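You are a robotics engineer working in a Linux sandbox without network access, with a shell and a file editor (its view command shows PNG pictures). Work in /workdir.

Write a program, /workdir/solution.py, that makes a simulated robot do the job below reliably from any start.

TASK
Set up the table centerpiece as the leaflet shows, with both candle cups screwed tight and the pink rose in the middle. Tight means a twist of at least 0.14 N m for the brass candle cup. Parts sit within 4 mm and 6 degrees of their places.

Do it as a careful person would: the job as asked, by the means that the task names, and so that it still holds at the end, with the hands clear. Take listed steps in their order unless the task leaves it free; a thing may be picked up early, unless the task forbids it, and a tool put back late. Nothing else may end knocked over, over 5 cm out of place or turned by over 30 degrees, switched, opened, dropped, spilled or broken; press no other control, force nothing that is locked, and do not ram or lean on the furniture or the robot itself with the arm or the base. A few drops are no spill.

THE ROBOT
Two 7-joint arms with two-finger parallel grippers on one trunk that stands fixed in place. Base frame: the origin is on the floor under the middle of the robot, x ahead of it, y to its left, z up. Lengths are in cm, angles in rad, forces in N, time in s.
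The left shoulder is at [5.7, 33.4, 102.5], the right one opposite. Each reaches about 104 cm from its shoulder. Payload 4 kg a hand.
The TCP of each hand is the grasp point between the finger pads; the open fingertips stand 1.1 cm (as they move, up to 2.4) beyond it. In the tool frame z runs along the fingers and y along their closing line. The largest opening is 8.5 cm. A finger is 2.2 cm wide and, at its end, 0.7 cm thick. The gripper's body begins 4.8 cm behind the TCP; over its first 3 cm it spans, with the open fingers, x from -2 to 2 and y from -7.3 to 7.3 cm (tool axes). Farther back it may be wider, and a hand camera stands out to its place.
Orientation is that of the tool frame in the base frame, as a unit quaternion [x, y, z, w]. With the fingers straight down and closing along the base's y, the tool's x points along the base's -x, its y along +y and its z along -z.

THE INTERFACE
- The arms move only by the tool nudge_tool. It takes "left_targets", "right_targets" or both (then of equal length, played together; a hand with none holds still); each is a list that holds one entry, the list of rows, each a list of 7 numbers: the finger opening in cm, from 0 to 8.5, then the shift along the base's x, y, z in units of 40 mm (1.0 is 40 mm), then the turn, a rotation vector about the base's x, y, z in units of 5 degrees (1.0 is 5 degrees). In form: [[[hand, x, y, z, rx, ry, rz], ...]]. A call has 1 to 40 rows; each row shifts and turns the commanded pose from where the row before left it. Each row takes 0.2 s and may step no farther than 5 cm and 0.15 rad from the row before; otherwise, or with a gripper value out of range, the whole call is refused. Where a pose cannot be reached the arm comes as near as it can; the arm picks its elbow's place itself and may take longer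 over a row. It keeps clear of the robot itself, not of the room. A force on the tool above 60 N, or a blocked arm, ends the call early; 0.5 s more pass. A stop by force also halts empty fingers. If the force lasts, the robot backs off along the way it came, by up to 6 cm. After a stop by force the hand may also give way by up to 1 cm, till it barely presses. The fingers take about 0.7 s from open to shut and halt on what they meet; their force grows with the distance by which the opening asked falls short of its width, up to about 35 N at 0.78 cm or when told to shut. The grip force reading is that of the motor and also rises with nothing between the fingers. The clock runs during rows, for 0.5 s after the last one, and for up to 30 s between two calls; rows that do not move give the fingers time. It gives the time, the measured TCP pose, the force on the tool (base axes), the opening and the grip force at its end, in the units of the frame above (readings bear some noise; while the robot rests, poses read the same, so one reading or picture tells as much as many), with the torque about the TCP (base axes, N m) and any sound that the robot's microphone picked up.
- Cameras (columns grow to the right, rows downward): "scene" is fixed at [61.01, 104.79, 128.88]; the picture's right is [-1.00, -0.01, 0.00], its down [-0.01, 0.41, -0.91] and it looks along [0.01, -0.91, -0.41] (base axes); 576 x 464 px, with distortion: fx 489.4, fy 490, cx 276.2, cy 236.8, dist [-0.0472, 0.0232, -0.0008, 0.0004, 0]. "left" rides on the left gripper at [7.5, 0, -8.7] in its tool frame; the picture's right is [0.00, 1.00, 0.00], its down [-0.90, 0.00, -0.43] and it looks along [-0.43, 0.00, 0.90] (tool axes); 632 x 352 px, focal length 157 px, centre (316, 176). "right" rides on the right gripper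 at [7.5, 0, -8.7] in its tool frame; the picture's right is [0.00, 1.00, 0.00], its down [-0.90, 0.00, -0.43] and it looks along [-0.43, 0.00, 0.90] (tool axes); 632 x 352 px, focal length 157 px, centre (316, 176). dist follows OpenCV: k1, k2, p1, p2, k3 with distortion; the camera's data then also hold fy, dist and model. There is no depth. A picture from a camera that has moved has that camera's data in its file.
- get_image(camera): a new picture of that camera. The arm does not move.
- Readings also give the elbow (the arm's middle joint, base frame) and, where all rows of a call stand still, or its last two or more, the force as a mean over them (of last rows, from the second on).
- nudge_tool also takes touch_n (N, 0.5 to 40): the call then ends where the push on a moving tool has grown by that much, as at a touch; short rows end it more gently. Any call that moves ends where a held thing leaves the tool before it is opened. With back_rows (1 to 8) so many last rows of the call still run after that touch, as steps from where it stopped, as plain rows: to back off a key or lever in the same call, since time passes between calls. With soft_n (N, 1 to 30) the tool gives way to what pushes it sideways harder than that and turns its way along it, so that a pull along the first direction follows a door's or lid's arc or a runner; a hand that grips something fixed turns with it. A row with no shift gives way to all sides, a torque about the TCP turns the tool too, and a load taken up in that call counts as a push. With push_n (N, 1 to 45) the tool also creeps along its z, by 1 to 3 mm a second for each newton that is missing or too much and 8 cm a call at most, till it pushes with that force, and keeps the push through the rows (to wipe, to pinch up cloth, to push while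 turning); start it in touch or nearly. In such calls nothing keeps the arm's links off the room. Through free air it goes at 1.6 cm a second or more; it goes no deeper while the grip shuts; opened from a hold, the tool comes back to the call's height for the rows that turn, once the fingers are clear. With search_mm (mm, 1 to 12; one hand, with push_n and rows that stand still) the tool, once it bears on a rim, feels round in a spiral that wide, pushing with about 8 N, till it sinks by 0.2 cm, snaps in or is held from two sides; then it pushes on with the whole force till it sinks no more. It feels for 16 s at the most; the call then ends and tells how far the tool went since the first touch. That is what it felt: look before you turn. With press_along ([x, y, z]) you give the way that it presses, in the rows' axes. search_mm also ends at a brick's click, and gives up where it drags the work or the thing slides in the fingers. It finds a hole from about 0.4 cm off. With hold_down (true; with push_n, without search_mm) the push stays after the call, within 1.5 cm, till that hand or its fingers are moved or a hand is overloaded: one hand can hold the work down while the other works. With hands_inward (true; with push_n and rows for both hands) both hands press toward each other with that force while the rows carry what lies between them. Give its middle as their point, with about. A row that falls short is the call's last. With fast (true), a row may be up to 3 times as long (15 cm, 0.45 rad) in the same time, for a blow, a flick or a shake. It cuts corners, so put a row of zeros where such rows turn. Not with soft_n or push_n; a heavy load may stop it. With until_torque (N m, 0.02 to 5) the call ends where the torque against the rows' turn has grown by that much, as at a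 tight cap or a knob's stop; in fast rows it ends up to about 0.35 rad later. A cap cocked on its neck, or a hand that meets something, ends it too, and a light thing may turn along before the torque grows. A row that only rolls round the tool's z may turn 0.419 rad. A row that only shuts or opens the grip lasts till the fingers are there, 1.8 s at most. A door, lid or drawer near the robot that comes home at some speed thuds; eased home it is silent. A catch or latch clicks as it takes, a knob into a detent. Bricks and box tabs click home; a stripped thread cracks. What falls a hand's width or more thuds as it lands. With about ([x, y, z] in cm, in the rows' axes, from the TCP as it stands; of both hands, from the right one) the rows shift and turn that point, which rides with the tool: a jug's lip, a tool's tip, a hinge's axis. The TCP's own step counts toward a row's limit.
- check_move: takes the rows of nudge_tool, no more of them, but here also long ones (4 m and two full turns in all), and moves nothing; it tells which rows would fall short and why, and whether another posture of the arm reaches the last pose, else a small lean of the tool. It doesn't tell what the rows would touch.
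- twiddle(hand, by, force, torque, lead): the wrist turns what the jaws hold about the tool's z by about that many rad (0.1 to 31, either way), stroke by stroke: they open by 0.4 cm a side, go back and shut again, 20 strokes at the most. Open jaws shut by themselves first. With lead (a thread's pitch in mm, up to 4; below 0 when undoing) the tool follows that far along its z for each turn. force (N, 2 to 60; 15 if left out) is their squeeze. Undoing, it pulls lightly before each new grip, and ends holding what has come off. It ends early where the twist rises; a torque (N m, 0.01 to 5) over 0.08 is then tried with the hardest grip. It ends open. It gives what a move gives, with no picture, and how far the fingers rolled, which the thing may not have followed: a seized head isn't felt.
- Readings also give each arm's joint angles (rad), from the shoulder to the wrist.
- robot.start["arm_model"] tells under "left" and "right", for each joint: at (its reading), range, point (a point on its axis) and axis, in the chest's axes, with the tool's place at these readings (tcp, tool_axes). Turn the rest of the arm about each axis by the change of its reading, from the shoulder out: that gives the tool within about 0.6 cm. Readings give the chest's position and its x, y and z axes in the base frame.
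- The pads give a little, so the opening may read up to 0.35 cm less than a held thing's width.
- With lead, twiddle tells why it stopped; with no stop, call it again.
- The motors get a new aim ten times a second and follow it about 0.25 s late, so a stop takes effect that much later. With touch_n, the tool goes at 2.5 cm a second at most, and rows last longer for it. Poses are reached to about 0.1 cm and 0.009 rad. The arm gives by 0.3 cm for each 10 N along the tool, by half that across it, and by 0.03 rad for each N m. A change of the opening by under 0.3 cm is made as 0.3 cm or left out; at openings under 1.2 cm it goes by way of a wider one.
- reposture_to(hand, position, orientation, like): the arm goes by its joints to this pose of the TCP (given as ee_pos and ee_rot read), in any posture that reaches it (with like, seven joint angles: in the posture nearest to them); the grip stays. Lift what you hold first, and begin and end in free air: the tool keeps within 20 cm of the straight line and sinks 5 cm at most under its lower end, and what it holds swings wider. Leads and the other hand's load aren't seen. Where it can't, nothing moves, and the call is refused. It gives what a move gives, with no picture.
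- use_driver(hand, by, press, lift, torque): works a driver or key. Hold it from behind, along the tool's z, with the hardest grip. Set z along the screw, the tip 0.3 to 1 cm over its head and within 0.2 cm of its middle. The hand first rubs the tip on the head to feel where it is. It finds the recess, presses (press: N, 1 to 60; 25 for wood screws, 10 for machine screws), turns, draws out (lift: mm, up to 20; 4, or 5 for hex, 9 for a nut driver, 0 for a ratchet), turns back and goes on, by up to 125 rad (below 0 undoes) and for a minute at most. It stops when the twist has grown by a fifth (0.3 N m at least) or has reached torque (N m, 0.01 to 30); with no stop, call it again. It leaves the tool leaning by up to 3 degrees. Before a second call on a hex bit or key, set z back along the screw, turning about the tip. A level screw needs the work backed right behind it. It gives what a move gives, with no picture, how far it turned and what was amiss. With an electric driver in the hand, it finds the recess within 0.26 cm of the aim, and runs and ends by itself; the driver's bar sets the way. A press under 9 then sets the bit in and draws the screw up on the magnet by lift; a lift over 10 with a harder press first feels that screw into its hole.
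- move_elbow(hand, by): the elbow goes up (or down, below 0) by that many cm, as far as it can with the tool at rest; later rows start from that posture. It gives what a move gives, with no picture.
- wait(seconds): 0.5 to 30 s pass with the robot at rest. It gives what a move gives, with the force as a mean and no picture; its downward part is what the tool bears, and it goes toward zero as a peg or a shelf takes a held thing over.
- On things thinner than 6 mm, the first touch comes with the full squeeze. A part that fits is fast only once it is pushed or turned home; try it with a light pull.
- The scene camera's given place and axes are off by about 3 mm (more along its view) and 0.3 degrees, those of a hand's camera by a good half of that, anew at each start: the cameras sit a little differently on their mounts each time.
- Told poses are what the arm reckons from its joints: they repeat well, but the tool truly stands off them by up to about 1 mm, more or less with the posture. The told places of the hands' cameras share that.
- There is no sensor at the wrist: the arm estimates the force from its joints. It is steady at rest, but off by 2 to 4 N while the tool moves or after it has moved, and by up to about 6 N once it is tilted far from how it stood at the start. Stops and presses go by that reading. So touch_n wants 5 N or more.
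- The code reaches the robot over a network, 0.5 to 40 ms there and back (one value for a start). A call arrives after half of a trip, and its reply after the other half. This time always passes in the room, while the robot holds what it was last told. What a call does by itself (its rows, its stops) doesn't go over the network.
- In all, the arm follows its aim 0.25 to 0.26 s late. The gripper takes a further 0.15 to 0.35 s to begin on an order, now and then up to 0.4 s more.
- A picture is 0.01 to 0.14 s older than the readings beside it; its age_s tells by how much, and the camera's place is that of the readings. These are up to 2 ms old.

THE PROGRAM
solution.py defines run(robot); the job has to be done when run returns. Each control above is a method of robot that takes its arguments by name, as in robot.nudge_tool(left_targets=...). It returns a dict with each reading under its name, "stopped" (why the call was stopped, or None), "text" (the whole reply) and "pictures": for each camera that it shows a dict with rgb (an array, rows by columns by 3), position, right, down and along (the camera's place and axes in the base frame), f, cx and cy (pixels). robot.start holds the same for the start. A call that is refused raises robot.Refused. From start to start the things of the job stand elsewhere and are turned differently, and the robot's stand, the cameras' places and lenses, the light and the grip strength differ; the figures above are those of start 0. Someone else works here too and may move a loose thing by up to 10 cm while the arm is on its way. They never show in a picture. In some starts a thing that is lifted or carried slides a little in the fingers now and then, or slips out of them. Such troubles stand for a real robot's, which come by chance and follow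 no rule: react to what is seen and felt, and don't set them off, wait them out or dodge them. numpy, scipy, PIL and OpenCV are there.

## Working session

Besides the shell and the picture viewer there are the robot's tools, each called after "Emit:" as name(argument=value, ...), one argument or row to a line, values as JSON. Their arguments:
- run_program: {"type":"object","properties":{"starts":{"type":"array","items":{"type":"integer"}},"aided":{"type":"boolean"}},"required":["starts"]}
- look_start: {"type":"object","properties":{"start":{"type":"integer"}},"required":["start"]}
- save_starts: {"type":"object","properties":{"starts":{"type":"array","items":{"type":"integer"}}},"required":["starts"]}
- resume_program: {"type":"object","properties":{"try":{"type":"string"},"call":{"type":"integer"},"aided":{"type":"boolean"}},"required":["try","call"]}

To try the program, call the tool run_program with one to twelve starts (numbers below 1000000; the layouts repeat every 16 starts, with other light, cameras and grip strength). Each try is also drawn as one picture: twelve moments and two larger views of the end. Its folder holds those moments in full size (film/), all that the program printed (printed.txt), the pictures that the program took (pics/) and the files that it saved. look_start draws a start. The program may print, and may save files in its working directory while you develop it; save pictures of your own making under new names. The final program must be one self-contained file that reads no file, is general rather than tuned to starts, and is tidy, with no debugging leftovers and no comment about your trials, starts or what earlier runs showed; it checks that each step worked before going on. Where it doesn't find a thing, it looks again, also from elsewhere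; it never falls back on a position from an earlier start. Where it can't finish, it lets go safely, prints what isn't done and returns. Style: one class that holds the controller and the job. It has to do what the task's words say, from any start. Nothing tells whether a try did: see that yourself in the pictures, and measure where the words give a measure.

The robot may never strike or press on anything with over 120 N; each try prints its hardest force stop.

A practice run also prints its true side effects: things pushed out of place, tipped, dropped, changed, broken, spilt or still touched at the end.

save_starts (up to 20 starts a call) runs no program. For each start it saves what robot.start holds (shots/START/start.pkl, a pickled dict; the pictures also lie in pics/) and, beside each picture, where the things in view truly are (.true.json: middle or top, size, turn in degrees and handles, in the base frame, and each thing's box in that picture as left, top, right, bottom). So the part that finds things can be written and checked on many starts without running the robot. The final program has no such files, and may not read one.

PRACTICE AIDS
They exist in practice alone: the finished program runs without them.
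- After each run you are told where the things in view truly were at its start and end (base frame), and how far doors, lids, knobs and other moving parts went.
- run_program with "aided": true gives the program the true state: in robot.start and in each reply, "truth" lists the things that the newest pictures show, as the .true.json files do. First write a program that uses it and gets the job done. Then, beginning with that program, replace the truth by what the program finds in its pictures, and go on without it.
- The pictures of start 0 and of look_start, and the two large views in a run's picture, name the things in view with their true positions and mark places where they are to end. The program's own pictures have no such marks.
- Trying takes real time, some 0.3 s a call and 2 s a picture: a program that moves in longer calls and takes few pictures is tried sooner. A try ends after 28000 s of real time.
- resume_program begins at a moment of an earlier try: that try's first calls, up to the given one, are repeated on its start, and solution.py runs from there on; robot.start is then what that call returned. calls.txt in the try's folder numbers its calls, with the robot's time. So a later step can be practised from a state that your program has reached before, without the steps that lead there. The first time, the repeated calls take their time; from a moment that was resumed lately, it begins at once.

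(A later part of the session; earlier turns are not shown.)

```bash
cd /workdir; cat dev/mc4.py; cat mk.sh; awk 'length>120' src/*.py
```

```text
# the whole chain of plans from the first survey on, with noise and a shifted part: mc4.py seed count
from lib import *
import re,collections
seed,N=int(sys.argv[1]),int(sys.argv[2])
lay={}
for d in sorted(glob.glob('/workdir/runs/0[3-6]*_start*')):
    try: t=open(d+'/log.txt').read()
    except OSError: continue
    m=re.search(r'([\d.]+) #(\d+)\s+> choose cup',t)
    if m and float(m[1])<150 and os.path.exists(d+'/snap%04d.pkl'%int(m[2])):
        S=pickle.load(open(d+'/snap%04d.pkl'%int(m[2]),'rb'))
        if len(S['loose'])==10 and S.get('table') is not None: lay[int(d.split('start')[1])%16]=(os.path.basename(d),int(m[2]))
print(sorted(lay),flush=True)
def jitter(c,true,rng):
    for p,pose in true: 
        if any(p is q for q in c.loose+c.furnishings): p.pose=shift(*rng.normal(0,.15,2))@pose
for i in range(N):
    rng=np.random.default_rng([seed,i]);L=sorted(lay)[(i*2+seed)%len(lay)];c=revive(*lay[L]);c.mounted={};t0=time.time()
    free=[p for p in c.loose if all(distance(solids_of(b)[0],np.append(p.pose[:2,3],TABLE+1))>0 for b in c.furnishings[:3])]
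    p=free[rng.integers(len(free))];moved=''
    for _ in range(100):
        a=rng.uniform(0,7);pose=shift(*rng.uniform(4,10)*np.array([np.cos(a),np.sin(a)]))@p.pose;balls=carried(pose,part_balls(p.kind))
        if clearance(balls[None],c.obstacles([p]))[0]>1 and (np.abs(local(c.table.pose,balls[:,:3]))-c.table.half)[:,:2].max()<0: p.pose=pose;moved='%s@%s'%(p.kind,pose[:2,3].round(0));break
    true=[[p,p.pose] for p in c.loose+c.furnishings];jitter(c,true,rng);ev=[]
    while c.missing() and c.streak<8 and len(ev)<30:
        kind=c.missing()[0][0]
        try:
            plan=c.choose(kind,c.loose);p=plan.part
            hold=shift(z=rng.normal(0,.06))@np.linalg.inv(plan.way.tool)@turn(Z,rng.normal(0,.02));c.loose=[q for q in c.loose if q is not p]
            c.held=Record(hand=plan.pick.hand,part=p,hold=hold,grasped=hold,failures=0,aside=plan.set.spot is None)
            r=c.route_for_held(plan.set)
        except RuntimeError as e:
            ev.append('!'+str(e)[:14]);c.streak+=1
            if c.held: ev.append('HELD');break
            jitter(c,true,rng);continue
        c.held=None;p.pose=r.target
        if r.spot is None:
            c.loose.append(p);c.streak+=1;ev.append(p.kind+('' if plan.set.spot is None else '?'));next(e for e in true if e[0] is p)[1]=p.pose;jitter(c,true,rng)
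        else: c.mounted[kind,r.spot]=p;p.done=True;c.streak=0
    print(seed,i,'L%d'%L,'FAIL' if c.missing() else 'ok',moved,ev,'%.0fs'%(time.time()-t0),flush=True)
cd /workdir; if [ "$1" = final ]; then cat src/*.py > solution.py; else cat src/*.py dev/trace.py > solution.py; fi; python -m py_compile solution.py && echo ok
```

```bash
cd /workdir; kill -- -$(cat /tmp/bash_jobs.1000/8a43893f15ec/pid); sleep 1; grep -c ' ok ' /tmp/p1.txt /tmp/p2.txt; grep -E 'FAIL|HELD' /tmp/p1.txt /tmp/p2.txt; sh mk.sh
```

```text
/tmp/p1.txt:38
/tmp/p2.txt:33
ok
```

Emit:
run_program(
  starts=[306,314],
  aided=true,
)

```text
start 306: the program ran to its end; ended at 1124 s after 683 calls; force stops 0; side effects: none; picture: runs/070_start306/film.png
truly, at the start (base frame, cm): centerpiece base middle [65.4, 21.2, 76.2], turned -132.0 degrees; glass tube vase middle [94.8, 46.4, 78.4], turned -92.0 degrees; white silk rose middle [40.2, 21.2, 75.0], turned 55.0 degrees; glass tube vase middle [60.1, 42.7, 78.4], turned -84.0 degrees; pink silk rose middle [44.0, -2.0, 75.2], turned -129.0 degrees; glass tube vase middle [68.8, 47.4, 78.4], turned -121.0 degrees; white silk rose middle [60.5, 5.5, 77.1], turned 79.0 degrees; red taper candle middle [92.6, 32.0, 82.7], turned -139.0 degrees; red taper candle middle [55.2, -3.5, 82.7], turned -135.0 degrees; brass candle cup middle [79.0, 20.0, 75.8], turned 74.0 degrees; brass candle cup middle [65.2, 38.6, 75.8], turned -157.0 degrees; rose holder middle [47.7, 3.9, 75.8], turned -135.0 degrees
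truly, at the end (base frame, cm): centerpiece base middle [65.4, 21.2, 76.2], turned -132.0 degrees; glass tube vase middle [70.0, 26.5, 79.6], turned -128.0 degrees; white silk rose middle [70.5, 26.6, 84.6], turned 134.0 degrees; glass tube vase middle [65.4, 21.2, 79.6], turned -108.0 degrees; pink silk rose middle [65.7, 20.8, 84.6], turned 37.0 degrees; glass tube vase middle [60.6, 16.0, 79.6], turned -145.0 degrees; white silk rose middle [60.8, 15.5, 84.6], turned -29.0 degrees; red taper candle middle [55.1, 9.6, 86.6], turned -174.0 degrees; red taper candle middle [75.7, 32.8, 86.6], turned -75.0 degrees; brass candle cup middle [55.1, 9.6, 79.5], turned 74.0 degrees; brass candle cup middle [75.6, 32.8, 79.5], turned -178.0 degrees
The centerpiece is set up.
t=1124 calls=683

start 314: the program ran to its end; ended at 1168 s after 719 calls; force stops 0; side effects: none; picture: runs/070_start314/film.png
truly, at the start (base frame, cm): centerpiece base middle [64.3, 12.0, 76.2], turned -135.0 degrees; glass tube vase middle [74.3, 49.4, 78.4], turned 178.0 degrees; white silk rose middle [29.5, 1.0, 74.8], turned 137.0 degrees; glass tube vase middle [83.7, 12.4, 78.4], turned -154.0 degrees; pink silk rose middle [60.9, -8.5, 75.2], turned -5.0 degrees; glass tube vase middle [96.9, 31.0, 78.4], turned 165.0 degrees; white silk rose middle [47.6, -1.2, 82.8], turned 103.0 degrees; red taper candle middle [90.5, 24.7, 82.7], turned -135.0 degrees; red taper candle middle [51.6, -14.1, 82.7], turned -135.0 degrees; brass candle cup middle [64.4, 39.5, 75.8], turned 135.0 degrees; brass candle cup middle [40.1, 12.9, 75.8], turned -159.0 degrees; rose holder middle [44.2, -6.7, 75.8], turned -135.0 degrees
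truly, at the end (base frame, cm): centerpiece base middle [64.4, 12.3, 76.2], turned -134.0 degrees; glass tube vase middle [59.6, 7.2, 79.6], turned 147.0 degrees; white silk rose middle [60.0, 6.9, 84.6], turned 59.0 degrees; glass tube vase middle [64.4, 12.2, 79.6], turned -156.0 degrees; pink silk rose middle [64.9, 12.4, 84.6], turned 146.0 degrees; glass tube vase middle [69.3, 17.3, 79.6], turned 174.0 degrees; white silk rose middle [69.7, 16.9, 84.6], turned 124.0 degrees; red taper candle middle [53.6, 1.1, 86.6], turned 175.0 degrees; red taper candle middle [75.1, 23.4, 86.6], turned -89.0 degrees; brass candle cup middle [53.6, 1.1, 79.5], turned 51.0 degrees; brass candle cup middle [75.2, 23.4, 79.5], turned 104.0 degrees; rose holder middle [44.2, -6.7, 75.8], turned -135.0 degrees
Setback: no rose can be brought to its place.
The centerpiece is set up.
t=1168 calls=719
```

```bash
cd /workdir; python dev/fin.py 070; python dev/cupyaw.py 070; python dev/scr.py 070; cat dev/fin.py dev/cupyaw.py; grep -n -i -E 'setback|choose|survey|put_aside' runs/070_start314/log.txt | head -50
```

```text
70_start306 [('white', 3), ('pink ', 3), ('white', 3)] sets 11 aside 1 leans 6.3/6 6.2/6 2.2/3 3.2/3 2.5/3 2.8/3 3.2/3 2.6/3
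70_start314 [('white', 3), ('pink ', 3), ('white', 4)] sets 11 aside 0 leans 4.0/4 3.2/3 3.2/3 4.1/4 6.6/7 6.6/7 3.6/3 4.1/4 2.9/3 3.3/3 3.3/3 4.3/4
70_start306   -1 turns3.03 -0.11/r2 -0.15/r2 0.13/r- ||   +0 turns3.07 -0.17/r2 -0.09/r2 0.03/r-
70_start314   +0 turns3.03 0.09/r2 -0.04/r2 0.2/r- ||   +0 turns3.05 0.13/r2 0.16/r2 0.63/r-
070_start306 3.03 z-4/+2 o+1 xy3 d0.53 | 3.07 z-4/+2 o+0 xy4 d0.52
070_start314 3.03 z-3/+1 o+0 xy8 d0.55S | 3.05 z-4/+3 o+0 xy8 d0.51
# final truth tilts, and the program's own lean estimates
import pickle,glob,sys,re
for d in sorted(glob.glob('/workdir/runs/%s_*'%sys.argv[1])):
    P=pickle.load(open(d+'/views.pkl','rb'));T={}
    for p in P[-16:]:
        for u in p.get('truth') or []: T[u['name'],tuple(round(x) for x in u['centre'])]=u
    log=open(d+'/log.txt').read()
    print(d[-11:],[(k[0][:5],u['tilt']) for k,u in T.items() if u['tilt']>0],'sets',len(re.findall(r'> mount',log)),'aside',len(re.findall('> put_aside',log)), 'leans',' '.join('%s/%.0f'%(a,float(a)-float(b)) for a,b in re.findall(r'< sits \w+ rose@\[[^]]*\] t([\d.]+) ERR\[[^]]*\] (-?[\d.]+)',log)))
# true yaw of each cup just before and after it is screwed down (aided runs)
import pickle,glob,sys,re
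import numpy as np
for d in sorted(glob.glob('/workdir/runs/%s_*'%sys.argv[1])):
    P={p['n']:p for p in pickle.load(open(d+'/views.pkl','rb'))};L=open(d+'/log.txt').read().split('\n');out=[]
    for i,l in enumerate(L):
        if '> screw' in l:
            j=next(k for k in range(i,len(L)) if '< screw' in L[k] or '! screw' in L[k])
            a=[int(x.split('pic')[1].split()[0]) for x in L[:i] if ' pic ' in x][-3:];b=[int(x.split('pic')[1].split()[0]) for x in L[j:] if ' pic ' in x][:3]
            xy=np.array([float(x) for x in re.search(r'\[([^]]*)\]',L[i-1]).group(1).split()][:2])
            def yaw(ns):
                T=[u for n in ns for u in P[n]['truth'] or []]
                u=min([u for u in T if 'cup' in u['name']],key=lambda u:np.linalg.norm(u['centre'][:2]-xy))
                return u['yaw']-[u for u in T if 'base' in u['name']][0]['yaw']
            last=[(re.search(r'T \[([^]]*)\]',x).group(1).split()[2],(re.search(r'row (\d+)',x) or [0,'-'])[1]) for x in L[j-3:j] if ' T [' in x]
            out.append('%+4.0f turns%s %s'%((yaw(a)-yaw(b)+180)%360-180,L[j].split('turns')[-1].split()[0],' '.join('%s/r%s'%t for t in last)))
    print(d[-11:],' || '.join(out))
1:   0.0 #0  > survey 
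40:  66.3 #51  < survey True
55:  66.3 #51  > choose cup
56:  66.3 #51  < choose left cup@[40.04 12.96 75.88] t0.0 ERR[-0.06  0.06  0.08] 0.0 sup0.83 -> 15.5 h2.9 t15 c2.7 arc120 cpu3.9
167: 271.9 #142  > choose cup
168: 271.9 #142  < choose left cup@[64.4  39.52 75.88] t0.0 ERR[-0.    0.02  0.08] 0.0 sup0.88 -> -15.5 h3.0 t28 c2.0 arc90 cpu1.5
283: 466.4 #237  > choose tube
284: 466.4 #237  < choose left tube@[96.86 30.93 78.38] t0.0 ERR[-0.04 -0.07 -0.02] 0.0 sup0.79 -> 7.0 h6.7 t45 c1.7 arc0 cpu3.6
333: 514.4 #268  > choose tube
334: 514.4 #268  < choose left tube@[83.7  12.41 78.42] t0.0 ERR[-0.    0.01  0.02] 0.0 sup0.78 -> 0.0 h6.7 t30 c0.1 arc0 cpu2.5
382: 554.3 #298  > choose tube
383: 554.3 #298  < choose left tube@[74.28 49.4  78.41] t0.0 ERR[-0.02  0.    0.01] 0.0 sup0.86 -> -7.0 h6.6 t15 c-0.2 arc0 cpu0.9
440: 602.1 #335  > choose candle
441: 602.1 #335  < choose left candle@[ 51.56 -14.17  82.7 ] t0.0 ERR[-0.04 -0.07  0.  ] 0.0 sup0.96 -> 15.5 h10.9 t28 c0.8 arc0 cpu2.2
490: 646.4 #366  > choose candle
491: 646.4 #366  < choose left candle@[90.5  24.72 82.7 ] t0.0 ERR[-0.    0.02  0.  ] 0.0 sup0.98 -> -15.5 h9.4 t45 c0.9 arc0 cpu0.6
539: 687.1 #396  > choose rose
540: 687.1 #396  < choose left rose@[47.55 -1.25 82.79] t179.8 ERR[-0.05 -0.05 -0.01] -0.2 sup0.83 -> 7.0 h10.5 t94 c6.0 arc0 cpu6.7
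615: 774.8 #451  > choose rose
616: 774.8 #451  < choose right rose@[60.88 -8.73 75.21] t84.0 ERR[-0.02 -0.23  0.01] -0.0 sup0.87 -> 0.0 h12.0 t84 c1.2 arc0 cpu4.0
690: 858.2 #505  > choose rose
691: 858.2 #505  ! choose RuntimeError('no rose can be brought to its place') 
692: 858.2 #505  > survey 
738: 923.7 #553  < survey True
753: 923.7 #553  > choose rose
754: 923.7 #553  < choose right rose@[28.99  0.43 74.81] t80.9 ERR[-0.51 -0.57  0.01] -0.1 sup0.63 -> -7.0 h8.6 t84 c8.8 arc0 cpu0.4
813: 987.9 #592  > survey 
859:1053.7 #640  < survey True
874:1053.7 #640  > choose rose
875:1053.7 #640  < choose right rose@[60.14  7.16 84.72] t6.6 ERR[ 0.04 -0.04  0.12] -0.4 sup0.69 -> -7.0 h12.0 t72 c4.2 arc0 cpu1.9
931:1110.5 #676  > survey 
972:1168.0 #719  < survey True
```

View /workdir/runs/070_start314/film.png

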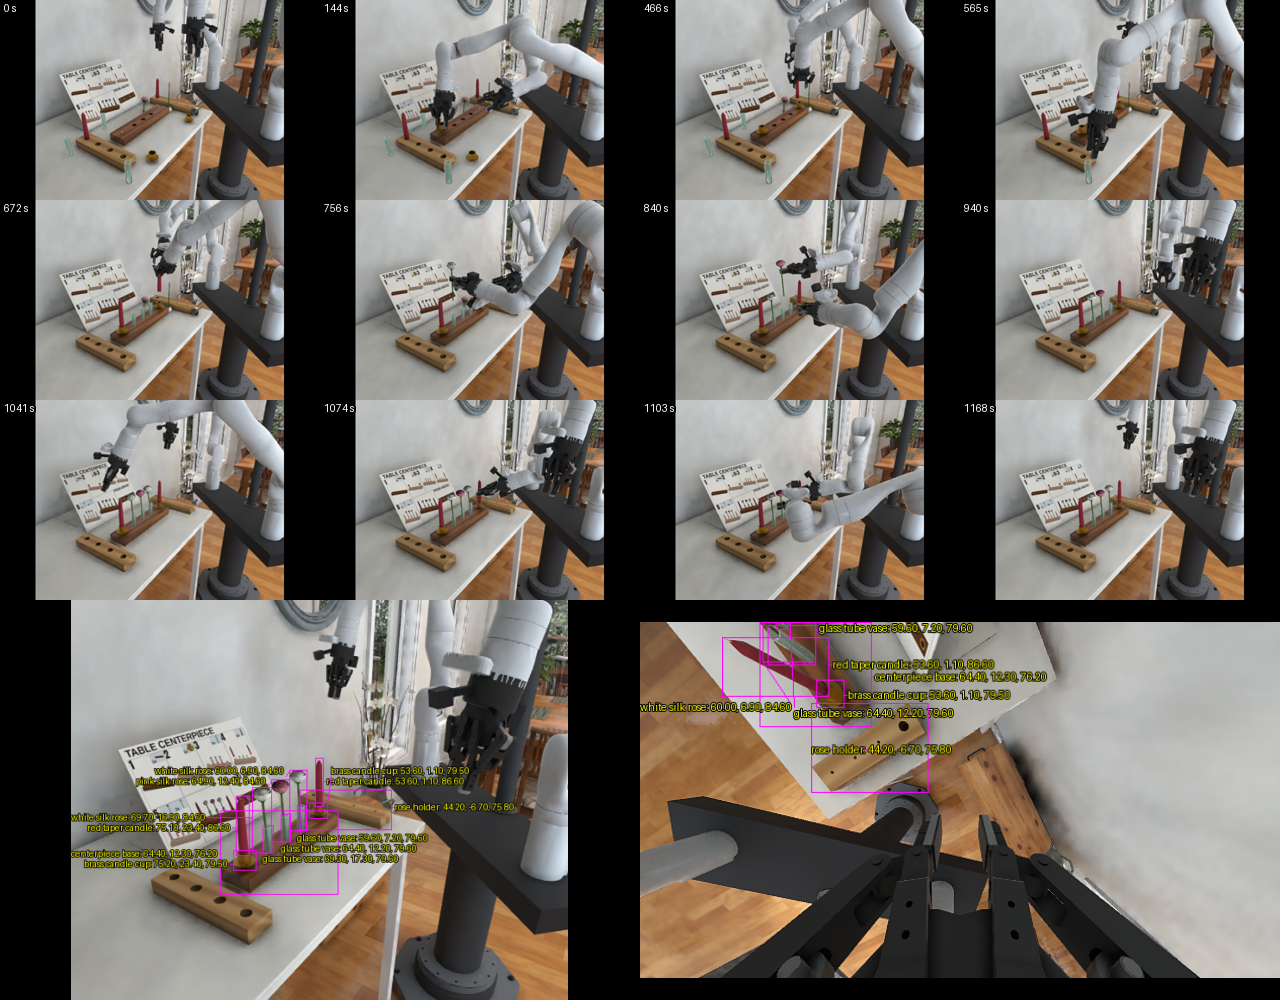

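```bash
cd /workdir; ls runs/068_start314 | head; sed -n 50,150p runs/068_start314/calls.txt | cut -c1-200
```

```text
calls.txt
film
film.png
pics
printed.txt
solution.py
50 66.0 s nudge_tool
51 66.0 s get_image
52 86.2 s nudge_tool
53 90.7 s nudge_tool
54 90.7 s get_image
55 90.8 s get_image
56 92.2 s nudge_tool
57 92.2 s get_image
58 92.3 s get_image
59 93.3 s nudge_tool
60 95.6 s nudge_tool
61 97.1 s nudge_tool
62 98.8 s nudge_tool
63 100.2 s nudge_tool
64 102.6 s nudge_tool
65 104.5 s reposture_to
66 106.4 s reposture_to
67 108.3 s reposture_to
68 110.2 s reposture_to
69 112.3 s reposture_to
70 114.2 s reposture_to
71 116.1 s reposture_to
72 118.0 s reposture_to
73 119.3 s nudge_tool
74 121.1 s nudge_tool
75 123.0 s reposture_to
76 125.0 s reposture_to
77 127.0 s reposture_to
78 128.8 s reposture_to
79 131.5 s reposture_to
80 134.0 s reposture_to
81 134.7 s nudge_tool
82 134.8 s get_image
83 134.8 s get_image
84 134.9 s get_image
85 137.1 s nudge_tool
86 138.5 s nudge_tool
87 138.5 s get_image
88 138.5 s get_image
89 138.6 s get_image
90 142.8 s nudge_tool
91 143.7 s nudge_tool
92 144.7 s nudge_tool
93 147.1 s nudge_tool
94 148.8 s nudge_tool
95 152.2 s nudge_tool
96 156.8 s nudge_tool
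97 158.1 s nudge_tool
98 162.6 s nudge_tool
99 163.9 s nudge_tool
100 168.4 s nudge_tool
101 169.8 s nudge_tool
102 174.3 s nudge_tool
103 175.8 s nudge_tool
104 181.1 s nudge_tool
105 182.9 s nudge_tool
106 187.4 s nudge_tool
107 188.7 s nudge_tool
108 193.2 s nudge_tool
109 195.0 s nudge_tool
110 199.7 s nudge_tool
111 201.5 s nudge_tool
112 206.0 s nudge_tool
113 207.7 s nudge_tool
114 212.4 s nudge_tool
115 213.8 s nudge_tool
116 218.5 s nudge_tool
117 220.2 s nudge_tool
118 225.1 s nudge_tool
119 226.4 s nudge_tool
120 231.2 s nudge_tool
121 233.3 s nudge_tool
122 238.0 s nudge_tool
123 239.5 s nudge_tool
124 244.2 s nudge_tool
125 246.0 s nudge_tool
126 250.7 s nudge_tool
127 251.4 s nudge_tool
128 252.9 s nudge_tool
129 257.6 s nudge_tool
130 258.6 s nudge_tool
131 259.7 s nudge_tool
132 261.0 s nudge_tool
133 265.5 s nudge_tool
134 267.0 s nudge_tool
135 267.9 s nudge_tool
136 268.7 s nudge_tool
137 269.5 s nudge_tool
138 270.4 s nudge_tool
139 271.8 s nudge_tool
140 273.5 s nudge_tool
141 274.6 s nudge_tool
142 274.6 s get_image
143 274.6 s get_image
144 274.7 s get_image
145 277.9 s nudge_tool
146 280.3 s reposture_to
147 282.7 s reposture_to
148 285.3 s reposture_to
149 287.9 s reposture_to
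150 288.6 s nudge_tool
```

```bash
cd /workdir; sed -n 50,145p runs/070_start314/calls.txt | cut -c1-200
```

```text
50 66.3 s nudge_tool
51 66.3 s get_image
52 82.7 s nudge_tool
53 87.3 s nudge_tool
54 87.3 s get_image
55 87.3 s get_image
56 88.8 s nudge_tool
57 88.8 s get_image
58 88.8 s get_image
59 89.8 s nudge_tool
60 92.3 s nudge_tool
61 93.7 s nudge_tool
62 95.4 s nudge_tool
63 96.7 s nudge_tool
64 99.2 s nudge_tool
65 101.1 s reposture_to
66 103.0 s reposture_to
67 105.1 s reposture_to
68 107.0 s reposture_to
69 108.9 s reposture_to
70 110.8 s reposture_to
71 112.7 s reposture_to
72 114.7 s reposture_to
73 116.0 s nudge_tool
74 117.8 s nudge_tool
75 119.7 s reposture_to
76 121.5 s reposture_to
77 123.5 s reposture_to
78 125.3 s reposture_to
79 128.0 s reposture_to
80 130.6 s reposture_to
81 131.3 s nudge_tool
82 131.3 s get_image
83 131.3 s get_image
84 131.4 s get_image
85 133.8 s nudge_tool
86 135.1 s nudge_tool
87 135.1 s get_image
88 135.2 s get_image
89 135.2 s get_image
90 139.5 s nudge_tool
91 140.4 s nudge_tool
92 141.3 s nudge_tool
93 143.6 s nudge_tool
94 145.6 s nudge_tool
95 150.8 s nudge_tool
96 155.3 s nudge_tool
97 156.6 s nudge_tool
98 161.3 s nudge_tool
99 162.6 s nudge_tool
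100 167.1 s nudge_tool
101 168.8 s nudge_tool
102 173.3 s nudge_tool
103 174.7 s nudge_tool
104 179.2 s nudge_tool
105 180.9 s nudge_tool
106 185.4 s nudge_tool
107 186.8 s nudge_tool
108 191.3 s nudge_tool
109 193.1 s nudge_tool
110 197.6 s nudge_tool
111 199.4 s nudge_tool
112 203.9 s nudge_tool
113 205.7 s nudge_tool
114 210.4 s nudge_tool
115 211.7 s nudge_tool
116 216.4 s nudge_tool
117 218.2 s nudge_tool
118 222.9 s nudge_tool
119 224.2 s nudge_tool
120 228.9 s nudge_tool
121 231.0 s nudge_tool
122 235.8 s nudge_tool
123 237.3 s nudge_tool
124 242.0 s nudge_tool
125 243.7 s nudge_tool
126 248.5 s nudge_tool
127 250.0 s nudge_tool
128 254.6 s nudge_tool
129 256.3 s nudge_tool
130 257.6 s nudge_tool
131 262.1 s nudge_tool
132 263.7 s nudge_tool
133 264.5 s nudge_tool
134 265.3 s nudge_tool
135 266.1 s nudge_tool
136 267.2 s nudge_tool
137 268.5 s nudge_tool
138 270.3 s nudge_tool
139 271.9 s nudge_tool
140 271.9 s get_image
141 272.0 s get_image
142 272.1 s get_image
143 275.0 s nudge_tool
144 277.4 s reposture_to
145 279.8 s reposture_to
```

```bash
cd /workdir; sh mk.sh final; cp solution.py dev/final_v3.py; grep -n -E 'open\(|pickle|truth|import ' solution.py; wc -l solution.py; python -m pyflakes solution.py 2>&1 | head
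```

```text
ok
5:import itertools
6:from contextlib import suppress
7:from copy import copy
8:from types import SimpleNamespace as Record
10:import cv2
11:import numpy as np
12:from scipy import ndimage
13:from scipy.spatial.transform import Rotation
1760 solution.py
python3.13: No module named pyflakes
```

Emit:
run_program(
  starts=[316,317,318,319,320,321,322,323,324,325,326,327],
)

```text
start 316: the program ran to its end; ended at 934 s after 575 calls; force stops 0; side effects: none; picture: runs/071_start316/film.png
truly, at the start (base frame, cm): centerpiece base middle [64.3, 4.9, 76.2], turned -135.0 degrees; glass tube vase middle [86.1, 7.6, 78.4], turned -30.0 degrees; white silk rose middle [36.6, -6.3, 83.4], turned -135.0 degrees; glass tube vase middle [62.6, 22.8, 78.4], turned -35.0 degrees; pink silk rose middle [45.8, -26.5, 74.6], turned 78.0 degrees; glass tube vase middle [70.2, -1.2, 78.4], turned -152.0 degrees; white silk rose middle [41.6, -11.3, 83.4], turned -55.0 degrees; red taper candle middle [90.5, 17.7, 82.7], turned -135.0 degrees; red taper candle middle [51.6, -21.2, 82.7], turned -135.0 degrees; brass candle cup middle [47.4, 17.2, 75.8], turned -98.0 degrees; brass candle cup middle [43.6, 7.7, 75.8], turned 33.0 degrees; rose holder middle [44.2, -13.8, 75.8], turned -135.0 degrees
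truly, at the end (base frame, cm): centerpiece base middle [64.3, 4.9, 76.2], turned -135.0 degrees; glass tube vase middle [69.2, 9.8, 79.6], turned -34.0 degrees; white silk rose middle [59.6, -0.6, 84.6], turned -79.0 degrees; glass tube vase middle [64.3, 4.8, 79.6], turned -50.0 degrees; pink silk rose middle [64.8, 4.7, 84.6], turned 94.0 degrees; glass tube vase middle [59.4, -0.1, 79.6], turned -145.0 degrees; white silk rose middle [69.4, 9.3, 84.6], turned 14.0 degrees; red taper candle middle [53.3, -6.1, 86.6], turned -175.0 degrees; red taper candle middle [75.2, 15.8, 86.6], turned -66.0 degrees; brass candle cup middle [53.3, -6.1, 79.5], turned -88.0 degrees; brass candle cup middle [75.3, 15.8, 79.5], turned -37.0 degrees; rose holder middle [44.2, -13.8, 75.8], turned -135.0 degrees
The centerpiece is set up.

start 317: the program ran to its end; ended at 895 s after 543 calls; force stops 0; side effects: none; picture: runs/071_start317/film.png
truly, at the start (base frame, cm): centerpiece base middle [66.2, 10.1, 76.2], turned -132.0 degrees; glass tube vase middle [97.4, 23.2, 78.4], turned 130.0 degrees; white silk rose middle [32.4, 1.8, 75.1], turned 149.0 degrees; glass tube vase middle [73.9, 32.2, 78.4], turned -10.0 degrees; pink silk rose middle [52.6, -21.7, 74.9], turned 102.0 degrees; glass tube vase middle [74.5, 1.7, 78.4], turned -136.0 degrees; white silk rose middle [43.5, -3.8, 83.4], turned -55.0 degrees; red taper candle middle [91.5, 31.6, 82.7], turned -127.0 degrees; red taper candle middle [53.6, -13.6, 82.7], turned -134.0 degrees; brass candle cup middle [58.9, 22.0, 75.8], turned 3.0 degrees; brass candle cup middle [45.4, 15.7, 75.8], turned -70.0 degrees; rose holder middle [46.1, -6.3, 75.8], turned -134.0 degrees
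truly, at the end (base frame, cm): centerpiece base middle [66.1, 10.0, 76.2], turned -132.0 degrees; glass tube vase middle [70.8, 15.2, 79.6], turned 118.0 degrees; white silk rose middle [71.3, 15.2, 84.6], turned 69.0 degrees; glass tube vase middle [61.4, 4.8, 79.6], turned -33.0 degrees; pink silk rose middle [66.1, 10.5, 84.6], turned 153.0 degrees; glass tube vase middle [66.1, 10.0, 79.6], turned -136.0 degrees; white silk rose middle [61.9, 4.6, 84.6], turned -174.0 degrees; red taper candle middle [55.8, -1.5, 86.6], turned 173.0 degrees; red taper candle middle [76.5, 21.5, 86.6], turned -62.0 degrees; brass candle cup middle [76.5, 21.6, 79.5], turned 63.0 degrees; brass candle cup middle [55.8, -1.5, 79.5], turned -69.0 degrees; rose holder middle [46.1, -6.3, 75.8], turned -134.0 degrees
The centerpiece is set up.

start 318: the program ran to its end; ended at 924 s after 575 calls; force stops 0; side effects: none; picture: runs/071_start318/film.png
truly, at the start (base frame, cm): centerpiece base middle [67.9, 8.5, 76.2], turned -135.0 degrees; glass tube vase middle [68.7, 31.3, 78.4], turned 37.0 degrees; white silk rose middle [39.0, 6.1, 75.2], turned -80.0 degrees; glass tube vase middle [86.6, 23.4, 78.4], turned 87.0 degrees; pink silk rose middle [60.8, -9.9, 75.2], turned 64.0 degrees; glass tube vase middle [85.9, 7.4, 78.4], turned -155.0 degrees; white silk rose middle [46.2, -9.4, 83.4], turned -60.0 degrees; red taper candle middle [97.2, 17.6, 82.7], turned -143.0 degrees; red taper candle middle [55.3, -20.1, 82.7], turned -140.0 degrees; brass candle cup middle [72.9, 41.8, 75.8], turned -137.0 degrees; brass candle cup middle [55.0, 17.7, 75.8], turned 25.0 degrees; rose holder middle [48.5, -12.1, 75.8], turned -140.0 degrees
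truly, at the end (base frame, cm): centerpiece base middle [67.9, 8.5, 76.2], turned -135.0 degrees; glass tube vase middle [62.9, 3.6, 79.6], turned 10.0 degrees; white silk rose middle [63.2, 3.1, 84.6], turned 41.0 degrees; glass tube vase middle [67.9, 8.5, 79.6], turned 73.0 degrees; pink silk rose middle [68.4, 8.2, 84.6], turned 23.0 degrees; glass tube vase middle [72.8, 13.5, 79.6], turned -158.0 degrees; white silk rose middle [73.2, 13.1, 84.6], turned -2.0 degrees; red taper candle middle [57.0, -2.4, 86.6], turned 178.0 degrees; red taper candle middle [78.8, 19.5, 86.6], turned -59.0 degrees; brass candle cup middle [56.9, -2.5, 79.5], turned 161.0 degrees; brass candle cup middle [78.9, 19.5, 79.5], turned 70.0 degrees; rose holder middle [48.5, -12.1, 75.8], turned -140.0 degrees
The centerpiece is set up.

start 319: the program ran to its end; ended at 1018 s after 655 calls; force stops 0; side effects: none; picture: runs/071_start319/film.png
truly, at the start (base frame, cm): centerpiece base middle [67.9, 8.5, 76.2], turned -135.0 degrees; glass tube vase middle [84.1, 43.0, 78.4], turned 122.0 degrees; white silk rose middle [32.6, -8.4, 74.0], turned -177.0 degrees; glass tube vase middle [79.8, 10.3, 78.4], turned -11.0 degrees; pink silk rose middle [50.1, -12.8, 83.4], turned -95.0 degrees; glass tube vase middle [59.8, 22.5, 78.4], turned -153.0 degrees; white silk rose middle [45.1, -7.8, 83.4], turned -55.0 degrees; red taper candle middle [94.0, 21.2, 82.7], turned -135.0 degrees; red taper candle middle [55.2, -17.7, 82.7], turned -135.0 degrees; brass candle cup middle [63.7, 16.1, 75.8], turned 129.0 degrees; brass candle cup middle [40.0, 9.0, 75.8], turned -85.0 degrees; rose holder middle [47.7, -10.3, 75.8], turned -135.0 degrees
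truly, at the end (base frame, cm): centerpiece base middle [67.9, 8.5, 76.2], turned -135.0 degrees; glass tube vase middle [67.9, 8.4, 79.6], turned 82.0 degrees; white silk rose middle [73.3, 13.5, 84.6], turned 114.0 degrees; glass tube vase middle [72.8, 13.4, 79.6], turned -13.0 degrees; pink silk rose middle [68.3, 8.1, 84.6], turned -73.0 degrees; glass tube vase middle [63.0, 3.5, 79.6], turned -170.0 degrees; white silk rose middle [63.2, 3.0, 84.6], turned -21.0 degrees; red taper candle middle [78.8, 19.5, 86.6], turned -138.0 degrees; red taper candle middle [56.9, -2.5, 86.6], turned -173.0 degrees; brass candle cup middle [78.8, 19.4, 79.5], turned -174.0 degrees; brass candle cup middle [57.0, -2.5, 79.5], turned -53.0 degrees; rose holder middle [47.7, -10.2, 75.8], turned -135.0 degrees
The centerpiece is set up.

start 320: the program ran to its end; ended at 890 s after 542 calls; force stops 0; side effects: none; picture: runs/071_start320/film.png
truly, at the start (base frame, cm): centerpiece base middle [69.8, 19.5, 76.2], turned -136.0 degrees; glass tube vase middle [78.2, 41.9, 78.4], turned -158.0 degrees; white silk rose middle [39.0, 12.1, 75.2], turned 118.0 degrees; glass tube vase middle [88.4, 17.8, 78.4], turned -162.0 degrees; pink silk rose middle [66.5, -6.1, 75.2], turned -159.0 degrees; glass tube vase middle [91.6, 48.4, 78.4], turned 101.0 degrees; white silk rose middle [48.7, 1.1, 83.4], turned -57.0 degrees; red taper candle middle [97.6, 31.8, 82.7], turned -135.0 degrees; red taper candle middle [58.4, -9.1, 82.7], turned -137.0 degrees; brass candle cup middle [66.5, 33.9, 75.8], turned 83.0 degrees; brass candle cup middle [57.6, 21.6, 75.8], turned -134.0 degrees; rose holder middle [51.2, -1.5, 75.8], turned -137.0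 degrees
truly, at the end (base frame, cm): centerpiece base middle [69.8, 19.5, 76.2], turned -136.0 degrees; glass tube vase middle [64.8, 14.6, 79.6], turned 174.0 degrees; white silk rose middle [65.2, 14.2, 84.6], turned 74.0 degrees; glass tube vase middle [69.8, 19.5, 79.6], turned -166.0 degrees; pink silk rose middle [70.1, 19.1, 84.6], turned 22.0 degrees; glass tube vase middle [74.9, 24.4, 79.6], turned 61.0 degrees; white silk rose middle [75.4, 24.5, 84.6], turned -122.0 degrees; red taper candle middle [58.7, 8.8, 86.6], turned 173.0 degrees; red taper candle middle [81.0, 30.2, 86.6], turned -45.0 degrees; brass candle cup middle [81.1, 30.2, 79.5], turned 114.0 degrees; brass candle cup middle [58.6, 8.8, 79.5], turned -163.0 degrees; rose holder middle [51.2, -1.5, 75.8], turned -137.0 degrees
The centerpiece is set up.

start 321: the program ran to its end; ended at 956 s after 573 calls; force stops 0; side effects: none; picture: runs/071_start321/film.png
truly, at the start (base frame, cm): centerpiece base middle [67.3, 8.5, 76.2], turned -135.0 degrees; glass tube vase middle [67.2, 31.7, 78.4], turned -79.0 degrees; white silk rose middle [39.7, 6.3, 75.2], turned -66.0 degrees; glass tube vase middle [101.8, 25.2, 78.4], turned 49.0 degrees; pink silk rose middle [69.6, -6.2, 75.8], turned -21.0 degrees; glass tube vase middle [79.7, 6.9, 78.4], turned 57.0 degrees; white silk rose middle [48.1, -11.8, 83.4], turned -60.0 degrees; red taper candle middle [96.7, 18.2, 82.7], turned -137.0 degrees; red taper candle middle [57.1, -22.6, 82.7], turned -140.0 degrees; brass candle cup middle [72.5, -5.7, 75.8], turned 46.0 degrees; brass candle cup middle [60.6, 15.6, 75.8], turned -152.0 degrees; rose holder middle [50.4, -14.5, 75.8], turned -140.0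 degrees
truly, at the end (base frame, cm): centerpiece base middle [67.3, 8.8, 76.2], turned -136.0 degrees; glass tube vase middle [62.2, 3.9, 79.6], turned -102.0 degrees; white silk rose middle [62.4, 3.4, 84.6], turned 41.0 degrees; glass tube vase middle [72.4, 13.6, 79.6], turned 69.0 degrees; pink silk rose middle [67.7, 8.3, 84.6], turned 31.0 degrees; glass tube vase middle [67.3, 8.7, 79.6], turned 66.0 degrees; white silk rose middle [72.9, 13.7, 84.6], turned 30.0 degrees; red taper candle middle [56.0, -2.0, 86.6], turned -130.0 degrees; red taper candle middle [78.6, 19.5, 86.6], turned -61.0 degrees; brass candle cup middle [78.5, 19.4, 79.5], turned 118.0 degrees; brass candle cup middle [56.1, -1.9, 79.5], turned 171.0 degrees; rose holder middle [50.4, -14.5, 75.8], turned -140.0 degrees
The centerpiece is set up.

start 322: the program ran to its end; ended at 1334 s after 808 calls; force stops 0; side effects: none; picture: runs/071_start322/film.png
truly, at the start (base frame, cm): centerpiece base middle [65.4, 21.2, 76.2], turned -132.0 degrees; glass tube vase middle [94.8, 46.4, 78.4], turned -92.0 degrees; white silk rose middle [40.2, 21.2, 75.0], turned 55.0 degrees; glass tube vase middle [60.1, 42.7, 78.4], turned -85.0 degrees; pink silk rose middle [44.0, -2.0, 75.2], turned -129.0 degrees; glass tube vase middle [68.8, 47.4, 78.4], turned -121.0 degrees; white silk rose middle [60.5, 5.5, 77.1], turned 79.0 degrees; red taper candle middle [92.6, 32.0, 82.7], turned -139.0 degrees; red taper candle middle [55.2, -3.5, 82.7], turned -135.0 degrees; brass candle cup middle [79.0, 20.0, 75.8], turned 74.0 degrees; brass candle cup middle [65.2, 38.6, 75.8], turned -157.0 degrees; rose holder middle [47.7, 3.9, 75.8], turned -135.0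 degrees
truly, at the end (base frame, cm): centerpiece base middle [65.4, 21.2, 76.2], turned -132.0 degrees; glass tube vase middle [70.1, 26.4, 79.6], turned -91.0 degrees; white silk rose middle [70.6, 26.5, 84.6], turned 136.0 degrees; glass tube vase middle [65.4, 21.2, 79.6], turned -109.0 degrees; pink silk rose middle [65.9, 21.2, 84.6], turned 110.0 degrees; glass tube vase middle [60.7, 16.1, 79.6], turned -146.0 degrees; white silk rose middle [60.9, 15.6, 84.6], turned -55.0 degrees; red taper candle middle [55.0, 9.7, 86.6], turned -172.0 degrees; red taper candle middle [75.7, 32.7, 86.6], turned -75.0 degrees; brass candle cup middle [55.0, 9.7, 79.5], turned 73.0 degrees; brass candle cup middle [75.8, 32.8, 79.5], turned -179.0 degrees
The centerpiece is set up.

start 323: the program ran to its end; ended at 1466 s after 920 calls; force stops 0; side effects: none; picture: runs/071_start323/film.png
truly, at the start (base frame, cm): centerpiece base middle [65.7, 12.0, 76.2], turned -137.0 degrees; glass tube vase middle [72.6, 45.0, 78.4], turned 6.0 degrees; white silk rose middle [45.3, 4.2, 75.2], turned 13.0 degrees; glass tube vase middle [85.7, 41.0, 78.4], turned -75.0 degrees; pink silk rose middle [53.0, -20.9, 75.2], turned -117.0 degrees; glass tube vase middle [72.6, 33.8, 78.4], turned -113.0 degrees; white silk rose middle [64.5, -12.7, 75.2], turned 119.0 degrees; red taper candle middle [91.2, 22.3, 82.7], turned -135.0 degrees; red taper candle middle [51.6, -14.1, 82.7], turned -135.0 degrees; brass candle cup middle [77.8, 9.5, 75.8], turned 116.0 degrees; brass candle cup middle [48.3, 12.4, 75.8], turned -155.0 degrees; rose holder middle [44.2, -6.7, 75.8], turned -135.0 degrees
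truly, at the end (base frame, cm): centerpiece base middle [65.7, 11.9, 76.2], turned -137.0 degrees; glass tube vase middle [65.7, 11.9, 79.6], turned -22.0 degrees; white silk rose middle [71.2, 16.3, 84.6], turned -170.0 degrees; glass tube vase middle [70.8, 16.7, 79.6], turned -91.0 degrees; pink silk rose middle [65.9, 12.4, 84.6], turned 178.0 degrees; glass tube vase middle [60.7, 7.1, 79.6], turned -138.0 degrees; white silk rose middle [61.2, 6.9, 84.6], turned 17.0 degrees; red taper candle middle [54.4, 1.3, 86.6], turned -164.0 degrees; red taper candle middle [77.1, 22.5, 86.6], turned -92.0 degrees; brass candle cup middle [77.0, 22.6, 79.5], turned 157.0 degrees; brass candle cup middle [54.5, 1.3, 79.5], turned -123.0 degrees; rose holder middle [44.2, -6.7, 75.8], turned -135.0 degrees
The centerpiece is set up.

start 324: the program ran to its end; ended at 1060 s after 640 calls; force stops 0; side effects: none; picture: runs/071_start324/film.png
truly, at the start (base frame, cm): centerpiece base middle [64.3, 26.2, 76.2], turned -135.0 degrees; glass tube vase middle [80.8, 21.1, 78.4], turned -82.0 degrees; white silk rose middle [32.7, 24.6, 75.2], turned 127.0 degrees; glass tube vase middle [53.7, 38.5, 78.4], turned -115.0 degrees; pink silk rose middle [59.9, 6.9, 75.2], turned -99.0 degrees; glass tube vase middle [69.2, 49.9, 78.4], turned -129.0 degrees; white silk rose middle [42.8, 7.0, 83.4], turned -60.0 degrees; red taper candle middle [90.8, 40.2, 82.7], turned -134.0 degrees; red taper candle middle [52.0, -3.7, 82.7], turned -140.0 degrees; brass candle cup middle [96.3, 53.0, 75.8], turned 80.0 degrees; brass candle cup middle [47.6, 26.9, 75.8], turned -161.0 degrees; rose holder middle [45.2, 4.3, 75.8], turned -140.0 degrees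; vase holder middle [83.4, 47.6, 75.8], turned -134.0 degrees
truly, at the end (base frame, cm): centerpiece base middle [64.3, 26.2, 76.2], turned -135.0 degrees; glass tube vase middle [69.3, 31.1, 79.6], turned -74.0 degrees; white silk rose middle [59.9, 21.0, 84.6], turned 53.0 degrees; glass tube vase middle [64.3, 26.1, 79.6], turned -129.0 degrees; pink silk rose middle [64.8, 26.2, 84.6], turned 128.0 degrees; glass tube vase middle [59.4, 21.2, 79.6], turned -156.0 degrees; white silk rose middle [69.7, 30.8, 84.6], turned -2.0 degrees; red taper candle middle [53.4, 15.1, 86.6], turned 175.0 degrees; red taper candle middle [75.2, 37.1, 86.6], turned -119.0 degrees; brass candle cup middle [75.2, 37.1, 79.5], turned 125.0 degrees; brass candle cup middle [53.4, 15.2, 79.5], turned -165.0 degrees
The centerpiece is set up.

start 325: the program ran to its end; ended at 974 s after 592 calls; force stops 1, the hardest at 64 N; side effects: none; picture: runs/071_start325/film.png
truly, at the start (base frame, cm): centerpiece base middle [62.0, 24.6, 76.2], turned -135.0 degrees; glass tube vase middle [92.2, 41.7, 78.4], turned -106.0 degrees; white silk rose middle [34.2, 19.0, 75.2], turned -77.0 degrees; glass tube vase middle [52.4, 35.6, 78.4], turned 150.0 degrees; pink silk rose middle [54.8, 0.1, 75.2], turned 168.0 degrees; glass tube vase middle [78.6, 23.0, 78.4], turned 62.0 degrees; white silk rose middle [37.4, 5.6, 83.4], turned -45.0 degrees; red taper candle middle [90.0, 32.3, 82.7], turned -136.0 degrees; red taper candle middle [49.0, -2.5, 82.7], turned -125.0 degrees; brass candle cup middle [69.7, 13.5, 75.8], turned -66.0 degrees; brass candle cup middle [45.3, 28.3, 75.8], turned -114.0 degrees; rose holder middle [40.4, 3.6,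 75.8], turned -125.0 degrees; centerpiece leaflet middle [76.5, -5.1, 87.3], turned -132.0 degrees
truly, at the end (base frame, cm): centerpiece base middle [62.0, 24.5, 76.2], turned -135.0 degrees; glass tube vase middle [67.0, 29.4, 79.6], turned -86.0 degrees; white silk rose middle [67.3, 29.8, 84.6], turned 166.0 degrees; glass tube vase middle [62.0, 24.5, 79.6], turned 123.0 degrees; pink silk rose middle [62.3, 24.1, 84.6], turned 12.0 degrees; glass tube vase middle [57.1, 19.6, 79.6], turned 59.0 degrees; white silk rose middle [57.4, 19.1, 84.6], turned 0.0 degrees; red taper candle middle [51.0, 13.6, 86.6], turned 113.0 degrees; red taper candle middle [73.0, 35.5, 86.6], turned -164.0 degrees; brass candle cup middle [73.0, 35.5, 79.5], turned -21.0 degrees; brass candle cup middle [51.0, 13.6, 79.5], turned -117.0 degrees
Setback: the right arm was stopped: stopped (right hand): the force on the tool passed its limit at 64 N (the readings are from after the stop); the commanded pose is now the measured one.
The centerpiece is set up.

start 326: the program ran to its end; ended at 895 s after 552 calls; force stops 0; side effects: none; picture: runs/071_start326/film.png
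truly, at the start (base frame, cm): centerpiece base middle [68.4, 9.8, 76.2], turned -136.0 degrees; glass tube vase middle [91.4, 11.4, 78.4], turned 20.0 degrees; white silk rose middle [36.1, 3.0, 75.1], turned 78.0 degrees; glass tube vase middle [70.4, 32.3, 78.4], turned -152.0 degrees; pink silk rose middle [67.6, -25.4, 75.2], turned 45.0 degrees; glass tube vase middle [60.2, 29.2, 78.4], turned -133.0 degrees; white silk rose middle [68.2, -3.7, 75.2], turned -39.0 degrees; red taper candle middle [91.4, 21.4, 82.7], turned -142.0 degrees; red taper candle middle [56.7, -18.8, 82.7], turned -134.0 degrees; brass candle cup middle [50.9, 12.9, 75.8], turned 121.0 degrees; brass candle cup middle [48.0, 4.5, 75.8], turned 14.0 degrees; rose holder middle [49.1, -11.5, 75.8], turned -134.0 degrees
truly, at the end (base frame, cm): centerpiece base middle [68.3, 9.9, 76.2], turned -135.0 degrees; glass tube vase middle [73.3, 14.8, 79.6], turned 17.0 degrees; white silk rose middle [73.8, 14.9, 84.6], turned 83.0 degrees; glass tube vase middle [63.4, 5.0, 79.6], turned -178.0 degrees; pink silk rose middle [68.9, 9.6, 84.6], turned 38.0 degrees; glass tube vase middle [68.4, 9.8, 79.6], turned -149.0 degrees; white silk rose middle [63.9, 4.9, 84.6], turned 88.0 degrees; red taper candle middle [79.4, 20.8, 86.6], turned -134.0 degrees; red taper candle middle [57.3, -1.0, 86.6], turned -125.0 degrees; brass candle cup middle [79.4, 20.8, 79.5], turned 177.0 degrees; brass candle cup middle [57.3, -1.0, 79.5], turned 23.0 degrees; rose holder middle [49.1, -11.5, 75.8], turned -134.0 degrees
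The centerpiece is set up.

start 327: the program ran to its end; ended at 1019 s after 618 calls; force stops 0; side effects: none; picture: runs/071_start327/film.png
truly, at the start (base frame, cm): centerpiece base middle [56.5, 23.8, 76.2], turned -119.0 degrees; glass tube vase middle [74.5, 19.1, 78.4], turned 128.0 degrees; white silk rose middle [28.7, 11.9, 83.4], turned -127.0 degrees; glass tube vase middle [77.9, 23.2, 78.4], turned 95.0 degrees; pink silk rose middle [65.3, 9.6, 75.2], turned -63.0 degrees; glass tube vase middle [91.6, 27.4, 78.4], turned 14.0 degrees; white silk rose middle [54.9, -9.3, 75.2], turned 23.0 degrees; red taper candle middle [84.9, 34.1, 82.7], turned -162.0 degrees; red taper candle middle [45.5, -0.8, 82.7], turned -127.0 degrees; brass candle cup middle [46.8, 33.7, 75.8], turned -51.0 degrees; brass candle cup middle [36.0, 25.8, 75.8], turned 49.0 degrees; rose holder middle [37.1, 5.6, 75.8], turned -127.0 degrees
truly, at the end (base frame, cm): centerpiece base middle [56.4, 23.8, 76.2], turned -119.0 degrees; glass tube vase middle [53.0, 17.7, 79.6], turned 117.0 degrees; white silk rose middle [60.3, 30.2, 84.6], turned 138.0 degrees; glass tube vase middle [59.9, 29.9, 79.6], turned 72.0 degrees; pink silk rose middle [56.7, 23.4, 84.6], turned 29.0 degrees; glass tube vase middle [56.4, 23.8, 79.6], turned -45.0 degrees; white silk rose middle [52.9, 17.1, 84.6], turned 22.0 degrees; red taper candle middle [48.9, 10.3, 86.6], turned 103.0 degrees; red taper candle middle [64.0, 37.4, 86.6], turned -67.0 degrees; brass candle cup middle [64.0, 37.3, 79.5], turned -35.0 degrees; brass candle cup middle [48.9, 10.3, 79.5], turned 85.0 degrees
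The centerpiece is set up.
```

```bash
cd /workdir; ls runs/071_start325/film; ls runs/071_start325/pics | wc -l; grep -n -i -E 'stop|force' runs/071_start325/calls.txt | head; awk '{print $1,$2,$4}' runs/071_start325/calls.txt | awk '$3=="wait"{print}' | tr '\n' ';'
```

```text
00_0s.png
01_100s.png
02_243s.png
03_421s.png
04_486s.png
05_631s.png
06_719s.png
07_766s.png
08_813s.png
09_858s.png
10_900s.png
11_974s.png
368
3 13.7 wait;6 16.7 wait;9 20.1 wait;12 23.7 wait;15 27.6 wait;19 32.1 wait;22 35.6 wait;25 38.8 wait;28 42.3 wait;31 45.7 wait;34 48.9 wait;37 51.9 wait;40 54.8 wait;279 525.1 wait;282 528.4 wait;285 531.8 wait;288 536.2 wait;291 540.4 wait;295 545.1 wait;298 548.9 wait;301 552.0 wait;304 555.4 wait;307 558.8 wait;310 562.1 wait;313 565.1 wait;316 568.1 wait;552 927.0 wait;555 929.9 wait;558 933.5 wait;561 937.1 wait;564 941.2 wait;568 946.7 wait;571 950.5 wait;574 953.7 wait;577 957.2 wait;580 960.6 wait;583 964.5 wait;586 967.5 wait;589 971.2 wait;
```

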